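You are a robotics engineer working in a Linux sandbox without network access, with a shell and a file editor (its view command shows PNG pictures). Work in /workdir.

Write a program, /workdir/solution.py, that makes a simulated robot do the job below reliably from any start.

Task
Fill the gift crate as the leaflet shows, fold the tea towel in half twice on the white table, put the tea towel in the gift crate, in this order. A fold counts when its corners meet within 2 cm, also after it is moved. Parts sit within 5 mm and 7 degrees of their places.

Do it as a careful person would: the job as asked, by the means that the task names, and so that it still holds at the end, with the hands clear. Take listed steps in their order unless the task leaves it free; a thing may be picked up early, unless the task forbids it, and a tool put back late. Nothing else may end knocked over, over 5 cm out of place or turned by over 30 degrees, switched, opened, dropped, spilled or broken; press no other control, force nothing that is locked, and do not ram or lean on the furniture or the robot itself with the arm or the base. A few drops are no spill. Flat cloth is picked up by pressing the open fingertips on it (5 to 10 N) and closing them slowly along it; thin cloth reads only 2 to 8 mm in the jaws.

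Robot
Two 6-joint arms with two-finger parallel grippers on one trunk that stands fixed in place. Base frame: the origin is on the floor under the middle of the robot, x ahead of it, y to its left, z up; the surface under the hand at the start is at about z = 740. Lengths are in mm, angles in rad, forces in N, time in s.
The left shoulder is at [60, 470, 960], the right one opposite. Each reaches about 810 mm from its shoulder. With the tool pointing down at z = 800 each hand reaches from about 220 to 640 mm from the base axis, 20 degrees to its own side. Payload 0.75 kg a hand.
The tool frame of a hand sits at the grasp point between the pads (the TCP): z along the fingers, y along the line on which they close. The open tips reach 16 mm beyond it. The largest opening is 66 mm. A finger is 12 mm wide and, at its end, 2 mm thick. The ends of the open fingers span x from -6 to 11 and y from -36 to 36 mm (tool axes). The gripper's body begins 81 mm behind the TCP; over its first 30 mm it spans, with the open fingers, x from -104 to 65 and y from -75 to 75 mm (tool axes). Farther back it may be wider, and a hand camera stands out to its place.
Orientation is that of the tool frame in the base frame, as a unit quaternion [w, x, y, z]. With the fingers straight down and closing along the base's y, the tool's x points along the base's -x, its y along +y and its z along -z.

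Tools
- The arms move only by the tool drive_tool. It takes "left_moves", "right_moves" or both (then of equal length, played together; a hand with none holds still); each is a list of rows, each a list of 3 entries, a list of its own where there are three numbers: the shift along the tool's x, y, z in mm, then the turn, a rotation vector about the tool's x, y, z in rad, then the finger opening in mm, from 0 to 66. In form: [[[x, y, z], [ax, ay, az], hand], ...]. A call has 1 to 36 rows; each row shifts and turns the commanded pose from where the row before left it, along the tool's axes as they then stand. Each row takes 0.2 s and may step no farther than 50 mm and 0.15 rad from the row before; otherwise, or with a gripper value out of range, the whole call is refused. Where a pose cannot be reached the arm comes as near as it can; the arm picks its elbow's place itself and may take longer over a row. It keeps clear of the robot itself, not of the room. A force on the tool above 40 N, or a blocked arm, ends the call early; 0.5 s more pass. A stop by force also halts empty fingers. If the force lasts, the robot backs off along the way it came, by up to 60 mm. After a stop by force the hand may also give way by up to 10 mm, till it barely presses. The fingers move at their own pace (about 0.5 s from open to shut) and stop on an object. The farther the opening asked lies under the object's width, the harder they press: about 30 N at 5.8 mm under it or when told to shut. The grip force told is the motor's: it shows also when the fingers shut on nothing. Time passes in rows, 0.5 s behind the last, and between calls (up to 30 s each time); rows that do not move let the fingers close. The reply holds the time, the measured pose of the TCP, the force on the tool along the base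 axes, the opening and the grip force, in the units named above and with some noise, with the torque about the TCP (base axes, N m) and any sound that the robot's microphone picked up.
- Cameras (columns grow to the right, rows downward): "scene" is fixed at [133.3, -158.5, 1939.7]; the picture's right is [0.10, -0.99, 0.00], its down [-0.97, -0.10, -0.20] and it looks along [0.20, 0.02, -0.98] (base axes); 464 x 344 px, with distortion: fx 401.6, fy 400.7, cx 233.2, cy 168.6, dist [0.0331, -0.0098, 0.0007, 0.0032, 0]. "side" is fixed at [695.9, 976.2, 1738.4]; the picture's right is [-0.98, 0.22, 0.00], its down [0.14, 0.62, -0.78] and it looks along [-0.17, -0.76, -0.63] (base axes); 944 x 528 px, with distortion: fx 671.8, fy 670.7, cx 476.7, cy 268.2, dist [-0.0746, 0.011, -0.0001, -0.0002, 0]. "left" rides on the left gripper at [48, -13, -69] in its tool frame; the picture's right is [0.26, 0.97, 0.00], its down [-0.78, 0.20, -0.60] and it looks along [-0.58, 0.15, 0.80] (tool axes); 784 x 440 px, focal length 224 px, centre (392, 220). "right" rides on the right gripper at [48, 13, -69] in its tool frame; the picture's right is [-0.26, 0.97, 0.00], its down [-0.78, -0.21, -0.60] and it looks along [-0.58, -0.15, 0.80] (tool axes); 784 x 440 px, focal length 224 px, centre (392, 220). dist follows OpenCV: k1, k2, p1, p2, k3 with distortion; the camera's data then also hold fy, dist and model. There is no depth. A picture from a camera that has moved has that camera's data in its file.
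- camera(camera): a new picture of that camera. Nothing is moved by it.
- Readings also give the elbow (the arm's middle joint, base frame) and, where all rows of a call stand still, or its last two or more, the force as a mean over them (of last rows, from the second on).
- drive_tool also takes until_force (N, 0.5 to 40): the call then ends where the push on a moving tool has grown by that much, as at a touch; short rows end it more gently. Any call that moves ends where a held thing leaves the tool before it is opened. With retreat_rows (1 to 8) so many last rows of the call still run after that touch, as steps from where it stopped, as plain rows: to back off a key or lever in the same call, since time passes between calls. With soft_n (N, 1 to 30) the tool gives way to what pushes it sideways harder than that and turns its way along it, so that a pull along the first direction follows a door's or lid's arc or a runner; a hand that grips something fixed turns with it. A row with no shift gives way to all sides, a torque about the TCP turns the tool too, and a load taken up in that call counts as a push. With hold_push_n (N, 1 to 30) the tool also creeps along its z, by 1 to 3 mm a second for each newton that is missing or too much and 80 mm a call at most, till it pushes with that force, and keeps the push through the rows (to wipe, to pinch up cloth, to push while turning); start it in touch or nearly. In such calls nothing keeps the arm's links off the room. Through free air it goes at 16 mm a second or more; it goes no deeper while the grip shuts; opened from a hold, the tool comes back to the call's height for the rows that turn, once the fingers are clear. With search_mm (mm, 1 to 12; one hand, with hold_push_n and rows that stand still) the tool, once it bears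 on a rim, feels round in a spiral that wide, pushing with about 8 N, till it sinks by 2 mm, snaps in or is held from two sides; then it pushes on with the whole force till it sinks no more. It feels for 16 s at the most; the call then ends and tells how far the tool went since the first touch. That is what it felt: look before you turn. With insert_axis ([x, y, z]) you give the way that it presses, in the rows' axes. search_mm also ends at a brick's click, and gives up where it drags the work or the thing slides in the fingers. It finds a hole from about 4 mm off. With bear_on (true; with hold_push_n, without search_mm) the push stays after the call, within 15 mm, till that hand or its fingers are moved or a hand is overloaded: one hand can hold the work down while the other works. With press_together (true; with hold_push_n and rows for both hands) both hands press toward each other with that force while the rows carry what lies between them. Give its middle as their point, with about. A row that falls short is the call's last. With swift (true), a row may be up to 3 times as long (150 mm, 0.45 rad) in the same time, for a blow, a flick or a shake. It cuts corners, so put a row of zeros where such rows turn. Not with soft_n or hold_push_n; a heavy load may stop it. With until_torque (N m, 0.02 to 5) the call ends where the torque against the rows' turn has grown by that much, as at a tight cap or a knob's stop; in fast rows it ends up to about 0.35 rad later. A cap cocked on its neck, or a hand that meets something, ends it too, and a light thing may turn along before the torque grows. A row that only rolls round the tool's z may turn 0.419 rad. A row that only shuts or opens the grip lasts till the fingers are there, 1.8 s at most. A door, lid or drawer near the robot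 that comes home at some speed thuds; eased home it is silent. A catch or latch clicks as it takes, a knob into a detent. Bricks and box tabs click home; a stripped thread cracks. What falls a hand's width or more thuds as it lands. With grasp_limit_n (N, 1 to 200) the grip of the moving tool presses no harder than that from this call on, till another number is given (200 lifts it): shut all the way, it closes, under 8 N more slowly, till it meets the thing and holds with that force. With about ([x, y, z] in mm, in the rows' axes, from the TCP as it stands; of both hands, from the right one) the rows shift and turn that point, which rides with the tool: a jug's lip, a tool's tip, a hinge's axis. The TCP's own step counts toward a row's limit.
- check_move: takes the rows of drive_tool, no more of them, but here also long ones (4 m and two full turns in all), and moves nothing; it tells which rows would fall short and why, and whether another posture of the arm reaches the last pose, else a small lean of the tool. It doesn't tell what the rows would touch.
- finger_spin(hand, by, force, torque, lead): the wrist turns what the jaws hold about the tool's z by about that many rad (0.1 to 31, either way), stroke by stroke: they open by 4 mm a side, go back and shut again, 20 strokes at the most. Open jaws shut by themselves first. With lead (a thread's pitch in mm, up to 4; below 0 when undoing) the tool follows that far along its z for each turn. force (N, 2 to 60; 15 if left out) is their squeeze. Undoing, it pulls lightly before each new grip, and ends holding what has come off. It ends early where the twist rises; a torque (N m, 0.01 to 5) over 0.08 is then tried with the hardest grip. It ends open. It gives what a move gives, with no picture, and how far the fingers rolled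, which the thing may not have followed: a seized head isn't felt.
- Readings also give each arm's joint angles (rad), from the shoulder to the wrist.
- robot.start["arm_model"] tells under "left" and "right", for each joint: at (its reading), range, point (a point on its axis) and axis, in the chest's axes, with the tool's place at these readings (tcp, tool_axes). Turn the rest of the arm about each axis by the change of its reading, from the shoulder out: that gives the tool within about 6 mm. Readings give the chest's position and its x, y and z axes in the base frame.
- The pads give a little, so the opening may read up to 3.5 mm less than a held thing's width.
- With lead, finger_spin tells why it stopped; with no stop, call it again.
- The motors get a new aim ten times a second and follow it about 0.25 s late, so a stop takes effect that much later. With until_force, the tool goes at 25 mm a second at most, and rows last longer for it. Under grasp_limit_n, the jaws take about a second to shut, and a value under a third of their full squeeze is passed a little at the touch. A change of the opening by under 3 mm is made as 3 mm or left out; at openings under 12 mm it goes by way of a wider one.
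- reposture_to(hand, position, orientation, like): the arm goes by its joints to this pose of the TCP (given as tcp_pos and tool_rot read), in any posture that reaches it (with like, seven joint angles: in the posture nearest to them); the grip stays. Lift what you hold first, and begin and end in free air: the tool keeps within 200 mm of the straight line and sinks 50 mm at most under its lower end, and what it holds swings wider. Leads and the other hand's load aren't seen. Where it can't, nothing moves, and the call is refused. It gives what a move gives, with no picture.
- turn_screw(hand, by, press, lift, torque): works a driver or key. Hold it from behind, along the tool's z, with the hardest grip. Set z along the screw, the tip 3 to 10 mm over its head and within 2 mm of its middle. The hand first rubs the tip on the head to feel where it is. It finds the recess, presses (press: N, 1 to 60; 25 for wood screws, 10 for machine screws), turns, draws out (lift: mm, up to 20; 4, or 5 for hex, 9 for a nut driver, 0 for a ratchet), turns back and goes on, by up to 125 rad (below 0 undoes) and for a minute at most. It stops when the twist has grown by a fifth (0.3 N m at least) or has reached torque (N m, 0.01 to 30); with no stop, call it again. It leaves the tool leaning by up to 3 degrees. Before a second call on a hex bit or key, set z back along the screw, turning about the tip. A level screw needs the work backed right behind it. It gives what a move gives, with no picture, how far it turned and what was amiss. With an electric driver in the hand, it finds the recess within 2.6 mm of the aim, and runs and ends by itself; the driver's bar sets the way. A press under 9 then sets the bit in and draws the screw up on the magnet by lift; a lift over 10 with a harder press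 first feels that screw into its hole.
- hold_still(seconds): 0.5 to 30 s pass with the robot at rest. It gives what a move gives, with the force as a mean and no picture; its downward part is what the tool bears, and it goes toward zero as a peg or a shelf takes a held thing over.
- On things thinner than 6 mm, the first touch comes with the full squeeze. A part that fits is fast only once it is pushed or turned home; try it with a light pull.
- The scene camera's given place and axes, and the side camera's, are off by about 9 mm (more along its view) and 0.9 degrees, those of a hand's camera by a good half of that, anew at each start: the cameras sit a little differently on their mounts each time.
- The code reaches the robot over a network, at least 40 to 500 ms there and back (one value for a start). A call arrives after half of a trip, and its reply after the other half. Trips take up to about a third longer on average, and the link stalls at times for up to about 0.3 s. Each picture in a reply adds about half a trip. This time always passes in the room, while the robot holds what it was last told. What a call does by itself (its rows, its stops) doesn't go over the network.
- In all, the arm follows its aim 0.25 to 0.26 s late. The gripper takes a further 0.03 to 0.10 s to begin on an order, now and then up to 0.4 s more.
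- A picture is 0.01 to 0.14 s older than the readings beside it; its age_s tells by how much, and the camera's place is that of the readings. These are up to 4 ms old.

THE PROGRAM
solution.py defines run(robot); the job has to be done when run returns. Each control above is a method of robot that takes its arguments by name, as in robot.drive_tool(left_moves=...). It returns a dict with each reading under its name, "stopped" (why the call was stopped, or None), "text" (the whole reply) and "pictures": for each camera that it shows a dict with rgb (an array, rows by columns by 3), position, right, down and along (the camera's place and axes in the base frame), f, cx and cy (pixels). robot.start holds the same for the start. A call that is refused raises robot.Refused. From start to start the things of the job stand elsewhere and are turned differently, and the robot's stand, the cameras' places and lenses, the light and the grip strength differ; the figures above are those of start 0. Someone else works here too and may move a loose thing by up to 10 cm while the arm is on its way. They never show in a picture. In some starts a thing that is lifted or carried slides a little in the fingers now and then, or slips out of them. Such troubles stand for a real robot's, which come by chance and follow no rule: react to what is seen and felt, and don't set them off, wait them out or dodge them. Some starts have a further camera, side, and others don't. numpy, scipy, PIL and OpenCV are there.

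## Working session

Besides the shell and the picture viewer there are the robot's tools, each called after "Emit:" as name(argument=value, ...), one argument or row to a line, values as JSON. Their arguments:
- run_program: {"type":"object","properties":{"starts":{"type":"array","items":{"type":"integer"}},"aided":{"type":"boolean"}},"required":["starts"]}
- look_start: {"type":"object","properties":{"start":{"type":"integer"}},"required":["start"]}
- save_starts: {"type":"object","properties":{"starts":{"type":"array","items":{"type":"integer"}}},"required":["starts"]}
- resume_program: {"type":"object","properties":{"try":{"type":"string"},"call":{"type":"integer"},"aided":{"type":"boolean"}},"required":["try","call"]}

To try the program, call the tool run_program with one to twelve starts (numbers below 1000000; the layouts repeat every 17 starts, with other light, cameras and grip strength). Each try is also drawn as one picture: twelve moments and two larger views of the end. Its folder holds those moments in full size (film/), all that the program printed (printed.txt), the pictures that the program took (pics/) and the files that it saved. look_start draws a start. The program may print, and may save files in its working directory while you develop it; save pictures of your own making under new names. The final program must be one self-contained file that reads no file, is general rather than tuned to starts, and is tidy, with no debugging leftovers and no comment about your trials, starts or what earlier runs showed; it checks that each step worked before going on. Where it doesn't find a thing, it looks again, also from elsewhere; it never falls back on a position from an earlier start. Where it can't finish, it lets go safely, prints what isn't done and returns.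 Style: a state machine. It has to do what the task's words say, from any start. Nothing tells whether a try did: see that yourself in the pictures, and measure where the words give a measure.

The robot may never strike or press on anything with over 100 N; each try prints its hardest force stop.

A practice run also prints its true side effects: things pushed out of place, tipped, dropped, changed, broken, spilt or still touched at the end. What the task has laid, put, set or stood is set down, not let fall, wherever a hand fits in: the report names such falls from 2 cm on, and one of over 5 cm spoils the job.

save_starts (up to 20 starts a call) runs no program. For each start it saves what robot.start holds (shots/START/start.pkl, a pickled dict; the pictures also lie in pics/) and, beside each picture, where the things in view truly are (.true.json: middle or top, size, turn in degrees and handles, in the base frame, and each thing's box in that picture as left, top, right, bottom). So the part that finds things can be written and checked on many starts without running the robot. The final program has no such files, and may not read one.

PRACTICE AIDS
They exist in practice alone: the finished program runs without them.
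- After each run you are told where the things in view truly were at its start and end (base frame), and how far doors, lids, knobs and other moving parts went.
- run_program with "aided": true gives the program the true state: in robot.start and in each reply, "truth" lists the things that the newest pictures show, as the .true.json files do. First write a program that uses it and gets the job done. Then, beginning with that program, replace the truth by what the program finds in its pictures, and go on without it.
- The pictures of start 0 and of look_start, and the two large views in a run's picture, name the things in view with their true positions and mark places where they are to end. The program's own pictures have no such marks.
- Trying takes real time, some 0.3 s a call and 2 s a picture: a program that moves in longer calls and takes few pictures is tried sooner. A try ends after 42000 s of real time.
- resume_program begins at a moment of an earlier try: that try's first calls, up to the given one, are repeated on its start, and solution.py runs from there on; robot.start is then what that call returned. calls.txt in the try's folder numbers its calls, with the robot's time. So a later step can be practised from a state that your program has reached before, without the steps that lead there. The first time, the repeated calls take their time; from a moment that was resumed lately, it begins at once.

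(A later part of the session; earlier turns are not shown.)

```bash
cd /workdir; cat src/h_fill.py src/j_job.py
```

```text
# --------------------------------------------------------------------------
# Filling the crate. Each step returns the state that follows it.
# --------------------------------------------------------------------------

State = enum.Enum("State", "SURVEY NEXT_PART FIND_PART PICK CARRY HAND_OVER SET_ASIDE PLACE CHECK_PART RESCUE_PART "
                           "MAKE_ROOM LIFT_TOWEL TAKE_DIAGONAL TAKE_EDGE SPREAD TAKE_END FIRST_FOLD TURN_TOWEL "
                           "SECOND_FOLD TAKE_FOLDED STOW RESCUE_TOWEL INSPECT RETURN_CRATE DONE")
HOPS = [(0, 0), (2.7, 0), (2.7, 180), (2.7, 65), (2.7, -115), (2.7, -65), (2.7, 115), (5, 0), (5, 180)]  # mm, degrees


class Packer:
    def __init__(self, bench):
        self.bench = bench
        self.left, self.right = bench.arms
        self.part = None

    def survey(self):
        """Find all the things, and calibrate the arms and the scene camera on them."""
        bench = self.bench
        for arm in bench.arms:
            bench.align(arm)
        bench.park()
        above = bench.look()
        finders = {DIVIDER_IN_BLOCK: find_divider, FULL_HOLDER: find_holder, LEAFLET: find_leaflet}
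        finders.update({jar: functools.partial(find_jar, jar) for jar in JARS.values()})
        for model, find in finders.items():
            fit = find(above, *WORK_AREA)
            bench.mark(model, *((above, fit) if fit else bench.search(find)))
        self.note_places(above)
        bench.locate_crate()
        bench.move(bench.aside(self.right))
        view, fit = bench.acquire(self.left, DIVIDER_IN_BLOCK, find_divider, 300)
        bench.sighted(view, bench.marks[DIVIDER_IN_BLOCK], fit)
        bench.recognise(view, FULL_HOLDER, 7, 0.03)
        bench.observe(bench.peek(self.left, fit.pose[:3, 3], 260, 0.9, 0.5), DIVIDER_IN_BLOCK)
        for yaw, lean in ((-1.6, 0.3), (-0.9, 0.0)):
            bench.go(self.left, pose((400, 80, 930), downward(yaw, lean)))
            bench.observe(bench.look(self.left), CRATE)
        self.note_places(above)
        return State.NEXT_PART

    def note_places(self, above):
        bench = self.bench
        above.T = above.placed(bench.scene.error)
        bench.edges = table_edges(above)
        block, holder = bench.marks[DIVIDER_IN_BLOCK].pose, bench.marks[FULL_HOLDER].pose
        bench.fixtures.update({HOLDER: holder, LEAFLET: bench.marks[LEAFLET].pose, BLOCK: block})
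        for part in bench.parts:
            if part.model is DIVIDER:
                part.pose = block @ IN_BLOCK
            else:
                part.pose = holder @ IN_HOLDER[part.name] if part.name in IN_HOLDER else bench.marks[part.model].pose
        heap = bench.towel_points(above, cell=7, z=TABLE + 20) - 20 * UP
        bench.heap = Solid(np.vstack([heap, (heap + heap.mean(0)) / 2 + 55 * UP])) if len(heap) else None
        dbg('places', *[err(p, p.pose)[:2] for p in bench.parts], vec(*bench.edges), bench.marks[LEAFLET].pose[:2, 3], heap.mean(0))  # DEV

    def next_part(self):
        self.part = next((part for part in self.bench.parts if not part.packed), None)
        if self.part is None:
            return State.MAKE_ROOM
        return State.FIND_PART if self.part.pose is None else State.PICK

    def find_part(self):
        """Look for a part that is not where it was: in its stand, which may have been moved, or on the table."""
        bench, part = self.bench, self.part
        bench.forget(part)
        _, fit = bench.search(functools.partial(self.spot, part), bench.nearest(part.last[:3, 3]), part.last)
        part.pose = fit.pose
        if fit.model is DIVIDER_IN_BLOCK:
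            bench.fixtures[BLOCK] = standing(fit.pose)
            part.pose = bench.fixtures[BLOCK] @ IN_BLOCK
        elif HOLDER in fit.model.members:
            bench.fixtures[HOLDER] = standing(fit.pose)
            for utensil in bench.parts[bench.parts.index(part):]:
                utensil.pose = bench.fixtures[HOLDER] @ IN_HOLDER[utensil.name]
        elif fit.pose[2, 2] > 0.98:
            part.pose = standing(fit.pose, bench.ground(fit.pose[:3, 3]))
        dbg('found', part.name, err(part, part.pose))  # DEV
        return State.PICK

    def spot(self, part, view, low, high):
        if part.model is DIVIDER:
            return find_divider(view, low, high)
        if part.name in IN_HOLDER:
            return find_holder(view, low, high, FULL_HOLDER if part.model is SPOON else DIPPER_IN_HOLDER)
        return find_jar(part.model, view, low, high)

    def get_clear(self, part):
        """Let go of all but a part that is still properly held, and rise."""
        bench = self.bench
        if part.arm is not None and not part.grip.fits(part.arm.width):
            part.last, part.arm = part.arm.pose @ part.in_hand, None
        elif part.pose is not None:
            part.last, part.pose = part.pose, None
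        part.packed = False
        for arm in sorted(bench.arms, key=lambda arm: arm is part.arm):
            if arm is not part.arm:
                bench.squeeze(arm, max(arm.opening, arm.width + 10))
            bench.withdraw(arm, 45 * (UP if arm is part.arm else -arm.goal[:3, 2]))

    def rescue_part(self):
        """After a mishap: see where the crate stands, and go on with the part if it is still held."""
        bench, part = self.bench, self.part
        self.get_clear(part)
        bench.follow_crate()
        if part.arm is None:
            return State.FIND_PART
        bench.check_load(part)
        return State.CARRY

    def ways(self, arm, part, T, placing=False):
        return accesses(arm, part, T, self.bench.obstacles(part), placing)

    def placings(self, part):
        return self.ways(self.right, part, self.bench.crate @ part.home, True)

    def best_pick(self, part, T, placings):
        """(cost, arm, grip, turned pose) for the best way to get a part from T into the crate without setting it down."""
        direct = cheapest((pick[0] + placing[0], self.right, *pick[1:]) for pick in self.ways(self.right, part, T)
                          for placing in placings if pick[1] is placing[1])
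        if direct[1] is not None or part.model in JARS.values():
            return direct
        cost, pick = handover(part, self.left, self.ways(self.left, part, T), self.right, placings)[:2]
        return direct if pick is None else (cost, self.left, *pick[1:])

    def sight(self, arm, part, belief):
        """What is known of the part's pose after a look with the hand's camera."""
        fit = part.model.refit(self.bench.look(arm, alone=True), belief)
        dbg('  sight', part.name, fit.count, fit.merit, g6(fit.x), 'err', err(part, fit.pose))  # DEV
        if fit.merit < (0.4 if isinstance(belief, Belief) else 0.22):
            raise Trouble("it is not where it was")
        return fit

    def close_in(self, arm, part, grip, T, shift, turn):
        """Guide the hand onto a part that is expected at T, and shut it. Gives the part's pose in the hand."""
        bench = self.bench
        belief = Belief(T, shift, turn, T @ pose(part.model.high * UP / 2))
        oblique = side_look(arm, T @ grip.tool, bench.surroundings(arm)) if grip.width < 30 else None
        if oblique is not None:
            bench.go(arm, oblique, OPEN)
            with contextlib.suppress(Trouble):
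                belief = self.sight(arm, part, belief)
        bench.go(arm, backed(belief.pose @ grip.tool, 65), OPEN)
        belief = self.sight(arm, part, belief)
        bench.move(Path(arm).open(grip.wide).line(backed(belief.pose @ grip.tool, 28), 25))
        bench.settle(arm, tries=1)
        T = self.sight(arm, part, belief).pose
        bench.move(Path(arm).line(backed(T @ grip.tool, 24)).line(T @ grip.tool, 12))
        bench.settle(arm, within=2.0, tries=1)
        bench.squeeze(arm, 0)
        dbg('  closed', arm.width, g6(gap(T @ grip.tool, arm.pose)))  # DEV
        if not grip.fits(arm.width):
            raise Trouble("the fingers missed it")
        held = inv(arm.pose) @ T
        return shifted(held, -EY * apply(held @ grip.tool, TIP)[1])

    def take(self, part, arm, grip, T):
        bench = self.bench
        dbg('pick', part.name, arm.side, gs(grip))  # DEV
        bench.make_way(bench.other(arm), T, 450)
        part.in_hand = self.close_in(arm, part, grip, T, vec(7, 7, 2), vec(0.015, 0.015, 0.02))
        part.arm, part.grip, part.pose = arm, grip, None
        bench.forget(part)
        bench.move(Path(arm).by(8 * UP).by(40 * UP, 14))
        bench.check_load(part)

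    def pick(self):
        part = self.part
        choice = self.best_pick(part, part.pose, self.placings(part))
        if choice[1] is None:
            choice = cheapest((cost, arm, grip, T) for arm in self.bench.arms
                              for cost, grip, T in self.ways(arm, part, part.pose))
        if choice[1] is None:
            raise Trouble("no hand can take it")
        self.take(part, *choice[1:])
        return State.CARRY

    def carry(self):
        """Choose how the part gets from the hand that holds it to its place."""
        part, placings = self.part, self.placings(self.part)
        if part.arm is self.right and any(placing[1] is part.grip for placing in placings):
            return State.PLACE
        if part.arm is self.left and part.model not in JARS.values():
            return State.HAND_OVER
        return State.SET_ASIDE

    def hand_over(self):
        bench, part, giver, taker = self.bench, self.part, self.left, self.right
        plan = handover(part, giver, [(0, part.grip)], taker, self.placings(part))
        if plan[1] is None:
            return State.SET_ASIDE
        _, _, (_, grip, _), T, turn = plan
        dbg('hand over', gs(grip), plan[0], T[:3, 3], heading(T[:3, 0]), heading(turn[:3, 0]))  # DEV
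        bench.make_way(taker, T, 250)
        bench.go(giver, T @ inv(part.in_hand))
        bench.check_load(part)
        held = self.close_in(taker, part, grip, giver.pose @ part.in_hand @ turn, 4.0, 0.025)
        bench.squeeze(giver, part.grip.wide)
        part.arm, part.grip, part.in_hand = taker, grip, held
        bench.move(Path(giver).line(backed(giver.goal, 50), 25))
        return State.PLACE

    def free_places(self, part, attitude, wish):
        """Poses on the table with room for the part in an attitude, those nearest to a wish first."""
        bench = self.bench
        room = bench.free_space(bench.things(part) + [(bench.heap, pose())] * bool(bench.heap))
        spots, space = FLOOR[::4, ::4].reshape(-1, 3), room[::4, ::4].ravel()
        cost = np.linalg.norm(spots - wish, axis=1) + 300 * ramp(space, 75, 30) + 1e4 * (space < 26)
        for spot, turn in itertools.product(spots[np.argsort(cost)[:240]], ROUND[:12:3]):
            T = pose(spot) @ turn @ attitude
            if at_floor(room, apply(T, part.model.points)).min() > 5:
                yield T

    def put_down(self, part, T):
        bench, arm = self.bench, part.arm
        seat = T @ inv(part.in_hand)
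        bench.go(arm, shifted(seat, 40 * UP))
        bench.move(Path(arm).line(shifted(seat, 8 * UP), 15))
        bench.settle(arm, tries=1)
        bench.move(Path(arm).line(shifted(seat, -2.5 * UP), 3))
        self.let_go(part, T, part.grip.wide)

    def let_go(self, part, T, opening):
        bench, arm = self.bench, part.arm
        bench.squeeze(arm, opening)
        part.arm, part.pose = None, T
        away = [backed(shifted(arm.goal, rise * UP), distance) for rise, distance in ((0, 25), (12, 50), (20, 70))]
        bench.move(Path(arm).line(away[0], 12).line(away[1]).open(OPEN).line(away[2]))

    def set_aside(self):
        """Put the part where it can be taken with a better grip, or by the other hand."""
        bench, part, placings = self.bench, self.part, self.placings(self.part)
        for place in self.free_places(part, pose(), vec(420, -20, TABLE)):
            T = access(part.arm, part, place, part.grip, part.grip.wide, bench.obstacles())[1]
            if T is not None and self.best_pick(part, T, placings)[1] is not None:
                dbg('set aside', T[:3, 3])  # DEV
                self.put_down(part, T)
                return State.PICK
        raise Trouble("there is no room to set it down")

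    def put_away(self, part):
        """Stand a held part on the nearest free place."""
        for place in self.free_places(part, pose(), at_height(part.arm.pose[:3, 3], TABLE)):
            T = access(part.arm, part, place, part.grip, part.grip.wide, self.bench.obstacles())[1]
            if T is not None:
                self.put_down(part, T)
                return

    def watch(self, part):
        """Measure the held part against the crate; a thin one from the side as well."""
        bench = self.bench
        bench.check_load(part, *map(bench.look_at_crate, bench.arms[part.model in JARS.values():]))

    def vantage(self, point, tool):
        """A pose from which the left hand's camera sees a point under the right hand at `tool`, best from its side."""
        obstacles = self.bench.obstacles() + [(hand(OPEN), shifted(tool, z * UP)) for z in (0, -50)]

        def cost(T):
            sight = at_height(point - (T @ self.left.seat)[:3, 3], 0)
            return (20 * ramp(clearance(hand(OPEN), T, obstacles, 40), 40, 20) + self.left.strain(T) / 2 + norm(sight) / 100
                    + 3 * abs(unit(sight) @ toward(tool_yaw(tool))))
        return min((gaze(self.left, point, distance, yaw, 0.85) for distance in range(220, 460, 40)
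                    for yaw in (0, -0.4, 0.4, -0.8, 0.8)), key=cost)

    def thread(self, arm, part, T):
        """Start the divider into its slots: one end first, then that end against the wall, then the other."""
        def held(along, depth, tilt, across=0.0, yaw=0.0):
            end = DIVIDER.high * EX
            return T @ pose(end + (along, across, part.entry - depth), rot((0, tilt, yaw))) @ pose(-end) @ inv(part.in_hand)
        path, tilt = Path(arm), 4 * DEG
        path.line(held(-3.5, -3, tilt), 4)
        for i, depth in enumerate(np.linspace(-3, 8, 31)):
            path.add(held(-3.5, depth, tilt, across=2 * math.sin(i * math.pi / 6)))
        for i, along in enumerate(np.linspace(-3.5, 6, 13)):
            path.add(held(along, 8, tilt, across=1.5 * math.sin(i * math.pi / 3)))
        for i, share in enumerate(np.linspace(1, 0, 31)):
            path.add(held(6, 8, share * tilt, yaw=0.01 * math.sin(i * math.pi / 6)))
        self.bench.move(path.line(held(2, 9, 0), 2))
        self.watch(part)
        off = gap(np.eye(4), inv(T) @ arm.pose @ part.in_hand)
        dbg('  thread', g6(off), g6(gap(arm.goal, arm.pose)), arm.force, seat_err(part))  # DEV
        if abs(off[4]) > 2.2 * DEG:
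            raise Trouble("one end has missed its slot")

    def sink(self, arm, part, T):
        """Lower the part to T. Where it meets an edge, lift it off and try next to that place."""
        for radius, angle in HOPS:
            seat = shifted(T, radius * toward(tool_yaw(arm.goal) + angle * DEG)) @ inv(part.in_hand)
            height, stalls = gap(seat, arm.pose)[2], 0
            if radius:
                self.bench.move(Path(arm).line(shifted(arm.goal, (arm.pose - arm.goal)[2, 3] * UP + 4 * UP), 4)
                                .line(shifted(seat, (height + 4) * UP), 3))
                self.bench.settle(arm, within=0.8, tries=1)
            while height > 1.0 and stalls < 2:
                press = 5 if height > part.entry - 7 else 14
                path = Path(arm).correct(0 if stalls else 0.8, height=False)
                self.bench.move(path.line(shifted(seat, max(height - press, -2.5) * UP), press / 3))
                before, height = height, gap(seat, arm.pose)[2]
                dbg('  sink', radius, angle, g6(gap(seat, arm.pose)), arm.force)  # DEV
                stalls = stalls + 1 if height > before - 2 else 0
            if height < 8:
                return
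        raise Trouble("it does not go in")

    def place(self):
        bench, part, arm = self.bench, self.part, self.right
        cost, turned = access(arm, part, bench.crate @ part.home, part.grip, part.grip.ajar, bench.obstacles())
        if turned is None:
            return State.SET_ASIDE
        home = inv(bench.crate) @ turned
        dbg('place', part.name, cost)  # DEV

        def above(height):
            return shifted(bench.crate @ home, (part.entry + height) * UP) @ inv(part.in_hand)
        bench.go(arm, above(25))
        if part.model not in JARS.values():
            bench.go(self.left, self.vantage(turned[:3, 3] + 45 * UP, above(25)), OPEN)
        for height in (14, 12) if part.model is DIVIDER else (6, 3):
            self.watch(part)
            bench.move(Path(arm).line(above(height), 10))
            bench.settle(arm, within=0.8)
        if part.model is DIVIDER:
            self.thread(arm, part, bench.crate @ home)
        self.sink(arm, part, bench.crate @ home)
        self.let_go(part, bench.crate @ home, part.grip.ajar)
        return State.CHECK_PART

    def seated(self, part, views, slack):
        """Whether the part sits in its place in these views, give or take `slack` mm."""
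        bench = self.bench
        home = bench.crate @ part.home
        middle = pose(part.model.high * UP / 2)
        fit, merits = Belief(home, (3, 3, 4), part.wobble, home @ middle), []
        for view in views:
            fit = part.model.refit(bench.masked(view, part), fit, bench.crate)
            merits += [fit.merit] * fit.count
            dbg('verify', part.name, view.arm.side, fit.count, fit.merit, g6(gap(np.eye(4), inv(home @ middle) @ fit.pose @ middle)), 'true', seat_err(part))  # DEV
        off = gap(np.eye(4), inv(home @ middle) @ fit.pose @ middle)
        part.last = fit.pose
        return (len(merits) > 14 and np.mean(merits) > 0.45 and norm(off[:2]) < slack and abs(off[2]) < 5
                and norm(off[3:5]) < 6 * DEG)

    def check_part(self):
        """See that the part sits in its place; in doubt, look again from above."""
        bench, part, arm = self.bench, self.part, self.right
        jar = part.model in JARS.values()
        slack = min(3.3 + part.retries, 5) if jar else 6
        part.packed = True
        views = [bench.look_at_crate(arm) for arm in bench.arms[jar:]]
        if not jar:
            bench.move(bench.aside(self.left))
        if self.seated(part, views, slack):
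            return State.NEXT_PART
        views = []
        for yaw, lean in ((-0.7, 0.4), (0.7, 0.4), (0, 0.1)):
            bench.go(arm, gaze(arm, (bench.crate @ part.home)[:3, 3], 230 + part.model.high[2], yaw, lean), OPEN)
            views.append(bench.look_at_crate(arm))
            if len(views) > 1 and self.seated(part, views[-2:], slack):
                return State.NEXT_PART
        part.packed, part.pose, part.retries = False, part.last, part.retries + 1
        dbg('NOT SEATED')  # DEV
        if part.retries > 3:
            raise Trouble("it does not sit in its place")
        return State.PICK

    def wall_grip(self, way):
        """The best grip on a wall, in the crate's frame, to slide the crate by `way`."""
        bench, arm, options = self.bench, self.right, []
        for turn, yaw, lean in itertools.product(QUARTERS, (90, -90), (0, 15, 30)):
            point = apply(turn, (Crate.INNER + 4, 0, 30)) + 20 * abs(turn[0, 0]) * EY
            tool = turn @ Grip(apply(inv(turn), point), yaw, lean, 8).tool
            T, lead = bench.crate @ tool, (bench.crate @ turn)[:3, 0] @ unit(way)
            if clearance(hand(26), T, bench.obstacles()) > 3:
                options.append((arm.strain(T) + arm.strain(shifted(T, way)) - 9 * abs(lead) - lead, tool))
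        return cheapest(options)[1]

    def slide_crate(self, place):
        """Take the crate by a wall and slide it to a place."""
        bench, arm = self.bench, self.right
        for _ in range(4):
            bench.follow_crate()
            way = place - bench.crate[:3, 3]
            dbg('slide', way, heading(bench.crate[:3, 0]) / DEG, LOG.truth.get('gift crate', {}).get('centre'))  # DEV
            if norm(way) < 18:
                return
            tool = self.wall_grip(way)
            bench.go(arm, backed(bench.crate @ tool, 70), OPEN)
            bench.look_at_crate(arm)
            bench.move(Path(arm).open(30).line(backed(bench.crate @ tool, 28), 25))
            bench.settle(arm, tries=1)
            bench.move(Path(arm).line(bench.crate @ tool, 12).open(0).wait(1))
            held = arm.pose
            try:
                if 3 < arm.width < 12:
                    bench.move(Path(arm).by(way + 4 * unit(way) + 5 * UP, 9).by(-5 * UP))
            finally:
                bench.marks[CRATE] = bench.survey.landmark(shifted(bench.crate, gap(held, arm.pose)[:3]))
                bench.move(Path(arm).open(30).wait(1).by(50 * UP, 15))
        raise Trouble("the crate does not slide")


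# --------------------------------------------------------------------------
# The state machine
# --------------------------------------------------------------------------

class Job:
    def __init__(self, robot):
        self.bench = Bench(robot)
        self.packer, self.folder = Packer(self.bench), Folder(self.bench)
        self.state = State.SURVEY
        self.mishaps = collections.Counter()
        self.crate_place = None  # where the crate belongs while it stands aside
        self.stowed = False

    def steps(self):
        """For each state, its step and the state that follows a mishap in it."""
        packer, folder = self.packer, self.folder
        return {
            State.SURVEY: (packer.survey, State.SURVEY),
            State.NEXT_PART: (packer.next_part, State.RESCUE_PART),
            State.FIND_PART: (packer.find_part, State.RESCUE_PART),
            State.PICK: (packer.pick, State.RESCUE_PART),
            State.CARRY: (packer.carry, State.RESCUE_PART),
            State.HAND_OVER: (packer.hand_over, State.RESCUE_PART),
            State.SET_ASIDE: (packer.set_aside, State.RESCUE_PART),
            State.PLACE: (packer.place, State.RESCUE_PART),
            State.CHECK_PART: (packer.check_part, State.RESCUE_PART),
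            State.RESCUE_PART: (packer.rescue_part, State.RESCUE_PART),
            State.MAKE_ROOM: (self.make_room, State.MAKE_ROOM),
            State.LIFT_TOWEL: (folder.lift_towel, State.RESCUE_TOWEL),
            State.TAKE_DIAGONAL: (folder.take_diagonal, State.RESCUE_TOWEL),
            State.TAKE_EDGE: (folder.take_edge, State.RESCUE_TOWEL),
            State.SPREAD: (folder.spread, State.RESCUE_TOWEL),
            State.TAKE_END: (folder.take_end, State.RESCUE_TOWEL),
            State.FIRST_FOLD: (folder.first_fold, State.RESCUE_TOWEL),
            State.TURN_TOWEL: (folder.turn_towel, State.RESCUE_TOWEL),
            State.SECOND_FOLD: (folder.second_fold, State.RESCUE_TOWEL),
            State.TAKE_FOLDED: (folder.take_folded, State.RESCUE_TOWEL),
            State.STOW: (folder.stow, State.RESCUE_TOWEL),
            State.RESCUE_TOWEL: (folder.rescue_towel, State.RESCUE_TOWEL),
            State.INSPECT: (self.inspect, State.RESCUE_TOWEL),
            State.RETURN_CRATE: (self.return_crate, State.RETURN_CRATE),
        }

    def make_room(self):
        """Slide the crate aside if the towel needs its place."""
        bench = self.bench
        bench.follow_crate()
        shift, place = self.folder.choose_site(), bench.crate[:3, 3]
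        if shift:
            self.crate_place = place if self.crate_place is None else self.crate_place
            self.packer.slide_crate(place - shift * EY)
        return State.LIFT_TOWEL

    def return_crate(self):
        if self.crate_place is not None:
            self.packer.slide_crate(self.crate_place)
        self.crate_place = None
        self.bench.park()
        return State.DONE

    def inspect(self):
        """See that the towel lies within the crate."""
        bench = self.bench
        bench.park()
        points = apply(inv(bench.crate), bench.towel_points(bench.look(), z=TABLE + 20))
        dbg('inspect', len(points), points.min(0), points.max(0), [seat_err(p) for p in bench.parts])  # DEV
        self.stowed = True
        return State.RETURN_CRATE

    def give_up(self, reason):
        """Set down what the hands hold, and tell what is left to do."""
        bench, packer = self.bench, self.packer
        for part in filter(None, map(bench.load, bench.arms)):
            with contextlib.suppress(Trouble):
                packer.put_away(part)
        with contextlib.suppress(Trouble):
            if self.folder.yaws:
                self.folder.rescue_towel()
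        with contextlib.suppress(Trouble):
            self.return_crate()
        undone = [f"the {part.name} is not in its place" for part in bench.parts if not part.packed]
        undone += ["the towel is not folded and in the crate"] * (not self.stowed)
        undone += ["the crate is not back in its place"] * (self.crate_place is not None)
        print(f"Stopped, because {reason}. Not done: {'; '.join(undone)}.")

    def run(self):
        while self.state is not State.DONE:
            step, fallback = self.steps()[self.state]
            checkpoint(self)  # DEV
            try:
                self.state = step()
            except (Trouble, self.bench.robot.Refused) as trouble:
                dbg('TROUBLE', self.state.name, trouble); [self.bench.look(a) for a in (*self.bench.arms, None)]  # DEV
                self.mishaps[fallback, self.packer.part] += 1
                self.mishaps[fallback, self.packer.part] += 2 * (fallback is State.RESCUE_TOWEL)  # DEV
                if self.mishaps[fallback, self.packer.part] > 5:
                    self.give_up(f"in step {self.state.name} {trouble}")
                    return
                self.state = fallback
        print("The crate is filled, and the folded towel lies in it.")


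def run(robot):
    Job(robot).run()
```

```bash
cd /workdir; sed -n 1,340p src/i_towel.py
```

```text
# --------------------------------------------------------------------------
# The tea towel. It is lifted by its corners so that its own weight straightens it.
# --------------------------------------------------------------------------

TOWEL_WIDTH, TOWEL_LENGTH = 300.0, 420.0
DIAGONAL = math.hypot(TOWEL_WIDTH, TOWEL_LENGTH)
NIP = vec(8, 0, 16.5)  # where the fingertips hold cloth, in the tool frame
AJAR = 36.0  # the usual opening before a pinch
CLOTH = 1.1  # the least opening that cloth gives

Corner = collections.namedtuple("Corner", "tip inward blunt", defaults=[0.0])
# The fingers meet at `point`. One of them may stand there from the start, while the other begins
# in the direction `away` from it, and `drop` lower: on the bare table, to push several layers up.
Pinch = collections.namedtuple("Pinch", "point yaws opening away drop", defaults=[vec(0, 0, 0), 0.0])
# Pinches of the left and the right hand, given along the two edges of a corner.
FLAT_PINCHES = Pinch(vec(21, 45, 0), [0], AJAR, -EY), Pinch(vec(45, 21, 0), [math.pi / 2], AJAR, -EX)
DOUBLE_PINCHES = Pinch(vec(28, 40, 0), [0], 52, -EY, 1.6), Pinch(vec(40, 30, 0), [math.pi / 2], 52, -EX, 1.6)
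FOURFOLD_BITE = 48.0


def tips(arm):
    return apply(arm.pose, NIP)


def tips_at(point, R):
    return pose(point - R @ NIP, R)


def opened(T, pinch, opening):
    """The pose of a hand at an opening, if its fingers meet at T."""
    away, point = np.sign(T[:3, 1] @ pinch.away) * T[:3, 1], apply(T, NIP)
    roll = rot(pinch.drop / max(opening, 18) * np.cross(UP, away))
    return tips_at(point + roll @ away * max(opening, 4) / 2, roll @ T[:3, :3])


def push(arm, T, force, slide):
    """How far beyond T to send a soft arm, so that it presses straight down while it slides.

    It is softer the farther it reaches, and digs in when it slides outward.
    """
    back = at_height(arm.shoulder - T[:3, 3], 0)
    depth = force * (norm(back) / 480) ** 2 * (1 + 0.5 * unit(back) @ slide / max(norm(slide), 1))
    return max(depth, 3) * (0.57 * unit(back) - UP)


def mirrored(pinch):
    """The same pinch of a corner that lies the other side up."""
    return pinch._replace(point=pinch.point[[1, 0, 2]], yaws=np.subtract(math.pi / 2, pinch.yaws), away=pinch.away[[1, 0, 2]])


def at_corner(corner, pinch):
    yaw = heading(corner.inward) - math.pi / 4
    return pinch._replace(point=apply(level(corner.tip, yaw), pinch.point), yaws=np.add(pinch.yaws, yaw),
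                          away=rot(yaw * UP) @ pinch.away)


def crossing(lines):
    """The point nearest to some lines, each given by two points, and how far the farthest passes from it."""
    across = [np.eye(3) - np.outer(unit(b - a), unit(b - a)) for a, b in lines]
    point = np.linalg.lstsq(sum(across), sum(M @ a for M, (a, _) in zip(across, lines)), rcond=None)[0]
    return point, max(norm(M @ (point - a)) for M, (a, _) in zip(across, lines))


def corner_of(points, outward):
    """The corner of a patch that lies farthest in a direction: the tightest right angle around it."""
    tip = points[(points @ outward).argmax()]
    close = points[np.linalg.norm(points - tip, axis=1) < 60] - tip
    wedges = []
    for angle in heading(-close.mean(0)) + np.linspace(-0.5, 0.5, 41):
        normals = np.array([toward(angle - math.pi / 4), toward(angle + math.pi / 4)])
        apex = (close @ normals.T).max(0) @ normals
        wedges.append((norm(apex) + 5 * norm(toward(angle) + unit(close.mean(0))), apex, -toward(angle)))
    _, apex, inward = cheapest(wedges)
    return Corner(at_height(tip + apex * min(1, 6 / (norm(apex) + 1e-6)), TABLE), inward, norm(apex))


def squared(left, right):
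    """The two corners of an edge, each pointing as that edge demands."""
    along = unit(left.tip - right.tip)
    across = np.cross(along, UP) * np.sign(left.inward[0] + right.inward[0])
    return [corner._replace(inward=unit(across - side * along)) for corner, side in ((left, 1), (right, -1))]


def edge(middle, width, facing=1):
    """The left and right corner of an edge that faces the robot, or with `facing` -1 away from it."""
    return [Corner(middle + side * width / 2 * EY, unit((facing, -side, 0))) for side in (1, -1)]


def lie_flat(corners):
    """Whether the corners of a short edge are sharp and as far apart as they should be."""
    return abs(norm(corners[0].tip - corners[1].tip) - TOWEL_WIDTH) < 22 and max(corner.blunt for corner in corners) < 19


def glide(paths, goals, step):
    """Extend paths in step with each other: the fingertips go straight while the wrists turn evenly."""
    rows = math.ceil(max(norm(gap(path.end, goals[path.arm]) * (1, 1, 1, 150, 150, 150)) for path in paths) / step + 0.01)
    return [path.glide(goals[path.arm], NIP, rows) for path in paths]


class Hands:
    """The two hands as they deal with cloth."""

    def __init__(self, bench):
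        self.bench = bench
        self.left, self.right = bench.arms
        self.yaws = {}  # for each hand that holds the towel, how it is turned

    def obstacles(self):
        return [(ROOM, pose(-20 * UP)), (STAND, pose())] + self.bench.things()

    def hold_poses(self, arm, point, yaw, before, steady=None):
        """(cost, pose) for the ways to hold the fingertips at a point, if need be with a `steady` lean."""
        way = heading(point - arm.shoulder)
        for lean, to, turn in itertools.product(np.arange(0, 1.45, 0.12), (way, way - 0.5, way + 0.5, yaw), (0, -0.4, 0.4)):
            T = tips_at(point, downward(yaw + turn, lean, to))
            tilt = abs(lean - 0.35) if steady is None else 8 * norm(T[:3, 2] - downward(yaw, steady)[:, 2])
            yield arm.strain(T) + tilt + 5 * abs(turn) + 2 * norm(gap(before, T)[3:]), T

    def pinch_poses(self, arm, pinch):
        """(cost, pose) for the ways to have the fingertips meet on the table, best at one of the pinch's yaws."""
        for yaw, turn, lean in itertools.product(pinch.yaws, np.arange(-3, 4) * 0.2, np.arange(-0.36, 1, 0.12)):
            T = tips_at(pinch.point + (2 + pinch.drop / 2 + max(3 * lean, -9 * lean)) * UP, downward(yaw + turn, lean))
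            above = shifted(opened(T, pinch, pinch.opening), 50 * UP)
            yield arm.strain(T) + arm.strain(above) / 3 + abs(lean - 0.4) + (pinch.drop + 3 * (lean < 0.1)) * abs(lean - 0.12) + 8 * turn ** 2, T

    def choose(self, offers, before=None):
        """One pose from each arm's offers: the cheapest that keep clear of the room and of the other hand.

        The hands also keep clear of each other on their way from the poses `before`.
        """
        shape = hand(AJAR)
        obstacles = self.obstacles() + [(shape, shifted(arm.pose, -sink * UP))
                                        for arm in self.bench.arms if arm not in offers for sink in (0, 30, 60)]
        ranked = [sorted((option for option in offer if option[0] < math.inf), key=lambda option: option[0])
                  for offer in offers.values()]
        clear = [itertools.islice((option for option in options if clearance(shape, option[1], obstacles, 13) > 12), 40)
                 for options in ranked]

        def apart(poses, share=0.0):
            first, *others = [nudged(T, share * gap(T, earlier)) for T, earlier in zip(poses, before or poses)]
            return clearance(shape, first, [(shape, T) for T in others])
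        for choice in sorted(itertools.product(*clear), key=lambda choice: sum(cost for cost, _ in choice)):
            poses = [T for _, T in choice]
            if apart(poses) > 24 and min(apart(poses, 0.35), apart(poses, 0.65)) > 12:
                return dict(zip(offers, poses))
        raise Trouble("the hands cannot get there")

    def play(self, *paths):
        """Cloth that shifts in the fingers may stop a call, so go on for as long as they still feel it."""
        for _ in range(8):
            stopped = self.bench.run(*paths)
            if any(arm.width < CLOTH for arm in self.yaws):
                raise Trouble("it has left the fingers")
            if not stopped:
                return
            if "left the tool" not in stopped:
                break
        raise Trouble(stopped)

    def draw(self, *stops, step=28.0, rest=0, steady=None):
        """Take the hands that hold the towel through stops, each a point for every such hand, the left first."""
        paths = [Path(arm) for arm in self.bench.arms if arm in self.yaws]
        for points in stops:
            begins = [apply(path.end, NIP) for path in paths]
            turns = [wrap(self.yaws[path.arm] + path.arm.outward * 0.7) - wrap(tool_yaw(path.end) + path.arm.outward * 0.7)
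                     for path in paths]
            legs = math.ceil(max(*map(norm, np.subtract(points, begins) / 150), *map(abs, turns)) + 0.01)
            for left in np.linspace(1, 0, legs + 1)[1:]:
                offers = {path.arm: self.hold_poses(path.arm, point + left * (begin - point),
                                                    self.yaws[path.arm] - left * turn, path.end, steady)
                          for path, point, begin, turn in zip(paths, points, begins, turns)}
                glide(paths, self.choose(offers, [path.end for path in paths]), step)
        self.play(*(path.wait(rest) for path in paths))
        dbg('  drew', [path.arm.width for path in paths], *[tips(path.arm).round() for path in paths], '|', *own())  # DEV

    def aim(self, pinches):
        """For each arm, the pose at which its fingers meet in a pinch."""
        goals = self.choose({arm: self.pinch_poses(arm, pinch) for arm, pinch in pinches.items()})
        dbg('  aim', *[(arm.side, apply(T, NIP).round(), round(tool_yaw(T) / DEG), round(math.acos(-T[2, 2]) / DEG)) for arm, T in goals.items()])  # DEV
        return goals

    def hover(self, poses):
        self.play(*glide([Path(arm) for arm in poses], {arm: shifted(T, 20 * UP) for arm, T in poses.items()}, 16))

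    def pressing(self, steps, force):
        """Come close to the cloth. Gives paths that press the fingertips on it and go through (pose, opening) steps."""
        self.hover({arm: stops[0][0] for arm, stops in steps.items()})
        self.bench.settle(*steps, tries=1)
        paths = []
        for arm, stops in steps.items():
            poses = [T for T, _ in stops]
            pushes = [push(arm, T, force, slide) for T, slide in zip(poses, np.gradient([apply(T, NIP) for T in poses], axis=0))]
            paths.append(Path(arm).line(poses[0], 5).by(pushes[0], 5))
            for i, (T, opening) in enumerate(stops[1:], 1):
                paths[-1].open(opening).add(shifted(T, pushes[i] - i / len(stops) * UP))
        return paths

    def pinch(self, pinches, force=9.0):
        """Pinch the cloth up. The hands that catch it are noted in `yaws`."""
        goals = self.aim(pinches)
        steps = {arm: [(opened(goals[arm], pinch, opening), opening) for opening in (*np.arange(pinch.opening, 13, -4), 0)]
                 for arm, pinch in pinches.items()}
        for arm, ((T, opening), *_) in reversed(steps.items()):
            self.bench.go(arm, shifted(T, 55 * UP), opening)
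        paths = self.pressing(steps, force)
        with contextlib.suppress(Trouble):  # thick cloth may push back too hard
            self.play(*paths)
        dbg('  pressed', *[(arm.width, arm.grasp, (tips(arm) - apply(T, NIP)).round(), round(arm.force[2])) for arm, T in goals.items()], *own())  # DEV
        # Fingers that the table has held back shut fully only on a new order.
        self.play(*(Path(arm).open(0).line(T, 10).open(4).wait(1).open(0).wait(1).by(30 * UP, 10) for arm, T in goals.items()))
        self.yaws.update({arm: tool_yaw(T) for arm, T in goals.items() if arm.width > CLOTH})
        [self.bench.look(arm) for arm in goals]; dbg('  lifted', [arm.width for arm in goals], *own())  # DEV

    def unpinch(self, pinches):
        """Set the cloth down and open the fingers: the inner one holds it, the outer one brushes the pinch flat."""
        goals = {arm: shifted(T, (1 + pinches[arm].drop / 2) * UP) for arm, T in self.aim(pinches).items()}
        paths = self.pressing({arm: [(opened(goals[arm], pinch._replace(drop=-1 - pinch.drop), opening), opening)
                                     for opening in (0, *np.arange(14, pinch.opening + 4, 5))]
                               for arm, pinch in pinches.items()}, 3.0)
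        self.yaws = {}
        self.play(*paths)
        [self.bench.look(arm) for arm in goals]; dbg('  opened', *[g6(gap(arm.goal, arm.pose)) for arm in goals], *own(), gaps())  # DEV
        self.play(*(Path(arm).by(24 * UP, 8).by(-50 * arm.goal[:3, 2], 25) for arm in goals))
        [self.bench.look(arm) for arm in goals]  # DEV

    def release(self, *arms):
        self.yaws = {arm: yaw for arm, yaw in self.yaws.items() if arm not in arms}
        away = {arm: unit(UP - 2 * arm.goal[:3, 2]) for arm in arms}
        self.play(*(Path(arm).open(AJAR).wait(1).by(24 * away[arm], 8).by(45 * away[arm], 25) for arm in arms))

    def unroll(self, pinches):
        """Set down an edge that is rolled back in the fingers, let it spring up, and stroke it flat."""
        goals = self.aim(pinches)
        self.play(*glide([Path(arm) for arm in goals], {arm: shifted(T, 6 * UP) for arm, T in goals.items()}, 8))
        self.bench.settle(*goals, tries=1)
        self.yaws = {}
        [self.bench.look(arm) for arm in goals]; dbg('  set', *[g6(gap(arm.goal, arm.pose)) for arm in goals], *own(), gaps())  # DEV

        def stroke(*steps):
            paths = [Path(arm) for arm in goals]
            for (opening, ahead, aside, up), path in itertools.product(steps, paths):
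                arm = path.arm
                path.open(opening).line(shifted(goals[arm], ahead * pinches[arm].away + vec(0, aside * arm.outward, up)), 9)
            self.play(*paths)
            [self.bench.look(arm) for arm in goals]; dbg('  stroked', *own(), gaps())  # DEV
        stroke((18, 7, 0, 6), (18, 7, 0, 6), (18, 9, 0, 18), (18, 27, 0, 32))
        stroke((0, 8, 0, 44), (0, -16, 0, 40), (0, -14, 0, 20), (0, 8, 0, 15), (0, 20, 0, 9), (0, 25, 0, -4), (0, 25, 0, 20))
        stroke((0, 20, 16, 22), (0, 26, 18, -4), (0, 26, 18, -4), (0, 26, 18, 50))

    def shove(self, places, spots):
        """Slide the flat towel through some places, with each hand's fingertips pressed on a spot of it."""
        track = places[:1]
        for place in places[1:]:
            begin, way = track[-1], gap(track[-1], place)
            rows = math.ceil(norm(way * (1, 1, 1, 0, 0, 130)) / 11)
            track += [nudged(begin, way * (i + 1) / rows) for i in range(rows)]

        def touching(arm, place, spot, yaw):
            point = apply(place, spot)
            reach = at_height(point - arm.shoulder, 0)
            lean = (0.12 + 0.75 * ramp(norm(reach), 470, 730)) * unit(reach) - 0.3 * ramp(point[0], 310, 240) * EX
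            return tips_at(point, downward(heading(place[:3, 0]) + yaw, norm(lean), heading(lean)))

        def tours(arm, spot):
            for yaw in np.arange(16) * math.pi / 8:
                poses = [touching(arm, place, spot, yaw) for place in track]
                strain = max(map(arm.strain, poses))
                if strain < math.inf and all(clearance(hand(0), T, self.obstacles()) > 14 for T in poses):
                    yield strain, poses
        for (_, left), (_, right) in sorted(itertools.product(*map(tours, self.bench.arms, spots)),
                                            key=lambda pair: pair[0][0] + pair[1][0]):
            if all(clearance(hand(0), A, [(hand(0), B)]) > 24 for A, B in zip(left, right)):
                break
        else:
            raise Trouble("the hands cannot get there")
        steps = {self.left: [(T, 0) for T in left], self.right: [(T, 0) for T in right]}
        dbg('  shove', *[max(arm.strain(T) for T, _ in steps[arm]) for arm in steps], min(clearance(hand(0), A, [(hand(0), B)], 60) for (A, _), (B, _) in zip(*steps.values())))  # DEV
        for arm, stops in steps.items():
            self.bench.go(arm, shifted(stops[0][0], 55 * UP), 0)
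        self.play(*(path.line(steps[path.arm][-1][0], 10).by(50 * UP, 12) for path in self.pressing(steps, 4.0)))
        dbg('SHOVED', *own(), gaps())  # DEV

    def stretch(self, most):
        """Move the hands apart until the cloth holds them back, or are `most` apart. Gives the length between them."""
        def apart(poses):
            return apply(poses[0], NIP) - apply(poses[1], NIP)
        lags = []
        while True:
            told = apart([arm.goal for arm in self.bench.arms])
            span = norm(apart([arm.pose for arm in self.bench.arms]))
            lags.append(norm(told) - span)
            if norm(told) > most - 5 or lags[-1] > min(lags) + 10:
                dbg('  stretch', span, np.round(lags), self.left.force, self.right.force, *own())  # DEV
                return span
            more = min(22, most - norm(told)) / 2
            self.play(*(Path(arm).by(arm.outward * more * unit(told)) for arm in self.bench.arms))

    def facing(self, arm, point, distance, aside, lean):
        """A pose with the fingertips some way before a point in the air, about `aside` from the arm's own way."""
        offers = []
        for turn, more in itertools.product((0, -0.2, 0.2, -0.4, 0.4), (0, -0.15, 0.15, -0.3, 0.3)):
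            way = heading(point - arm.shoulder) - arm.outward * aside + turn
            T = tips_at(point - distance * toward(way), downward(way, lean + more))
            offers.append((arm.strain(T) + 5 * abs(turn) + 5 * abs(more), T))
        return self.choose({arm: offers})[arm]

    def lowest_in(self, arm, guess):
        """The eye of a hand's camera, and the point beside a guess in whose line the towel's lowest corner hangs."""
        view = self.bench.look(arm)
        rows, columns = np.nonzero(self.bench.towel_pixels(view))
        points = view.on_plane(np.c_[columns, rows], guess, at_height(guess - view.eye, 0))
        points = points[np.linalg.norm((points - guess)[:, :2], axis=1) < 150]
        if len(points) < 100:
            raise Trouble("it does not hang from the hand")
        return view.eye, points[np.linalg.norm(points - points[points[:, 2].argmin()], axis=1) < 32].mean(0)

    def catch(self, holder, taker):
        """Take the lowest corner of the hanging towel, found from three sides. Tells whether that worked."""
        bench, sights = self.bench, []
        point = at_height(tips(holder), TABLE + 170)
        for distance, rise, aside, lean in ((170, -20, 0, 0.8), (120, -50, -0.55, 0.8), (120, -50, 0.55, 0.8), (60, -8, 0.55, 1.2)):
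            bench.go(taker, self.facing(taker, point + rise * UP, distance, aside, lean), OPEN)
            sights.append(self.lowest_in(taker, point))
            point, miss = crossing(sights[-3:]) if len(sights) > 1 else (sights[0][1], 0)
            if norm((point - tips(holder))[:2]) > 150 or point[2] < TABLE + 60:
                return False
        dbg('  lowest', point.round(), miss, 'true', (min(own(), key=lambda c: c[2]) - point).round())  # DEV
        T = backed(tips_at(point, taker.goal[:3, :3]), -12)
        if miss > 15 or taker.strain(T) == math.inf:
            return False
        self.play(Path(taker).line(T, 15))
        bench.settle(taker, within=3, tries=1)
        self.play(Path(taker).open(0).wait(1))
        bench.look(taker); dbg('  caught', taker.width, *own())  # DEV
        if taker.width < CLOTH:
            self.play(Path(taker).open(OPEN).line(backed(T, 80), 30))
            return False
        self.yaws[taker] = tool_yaw(T)
```

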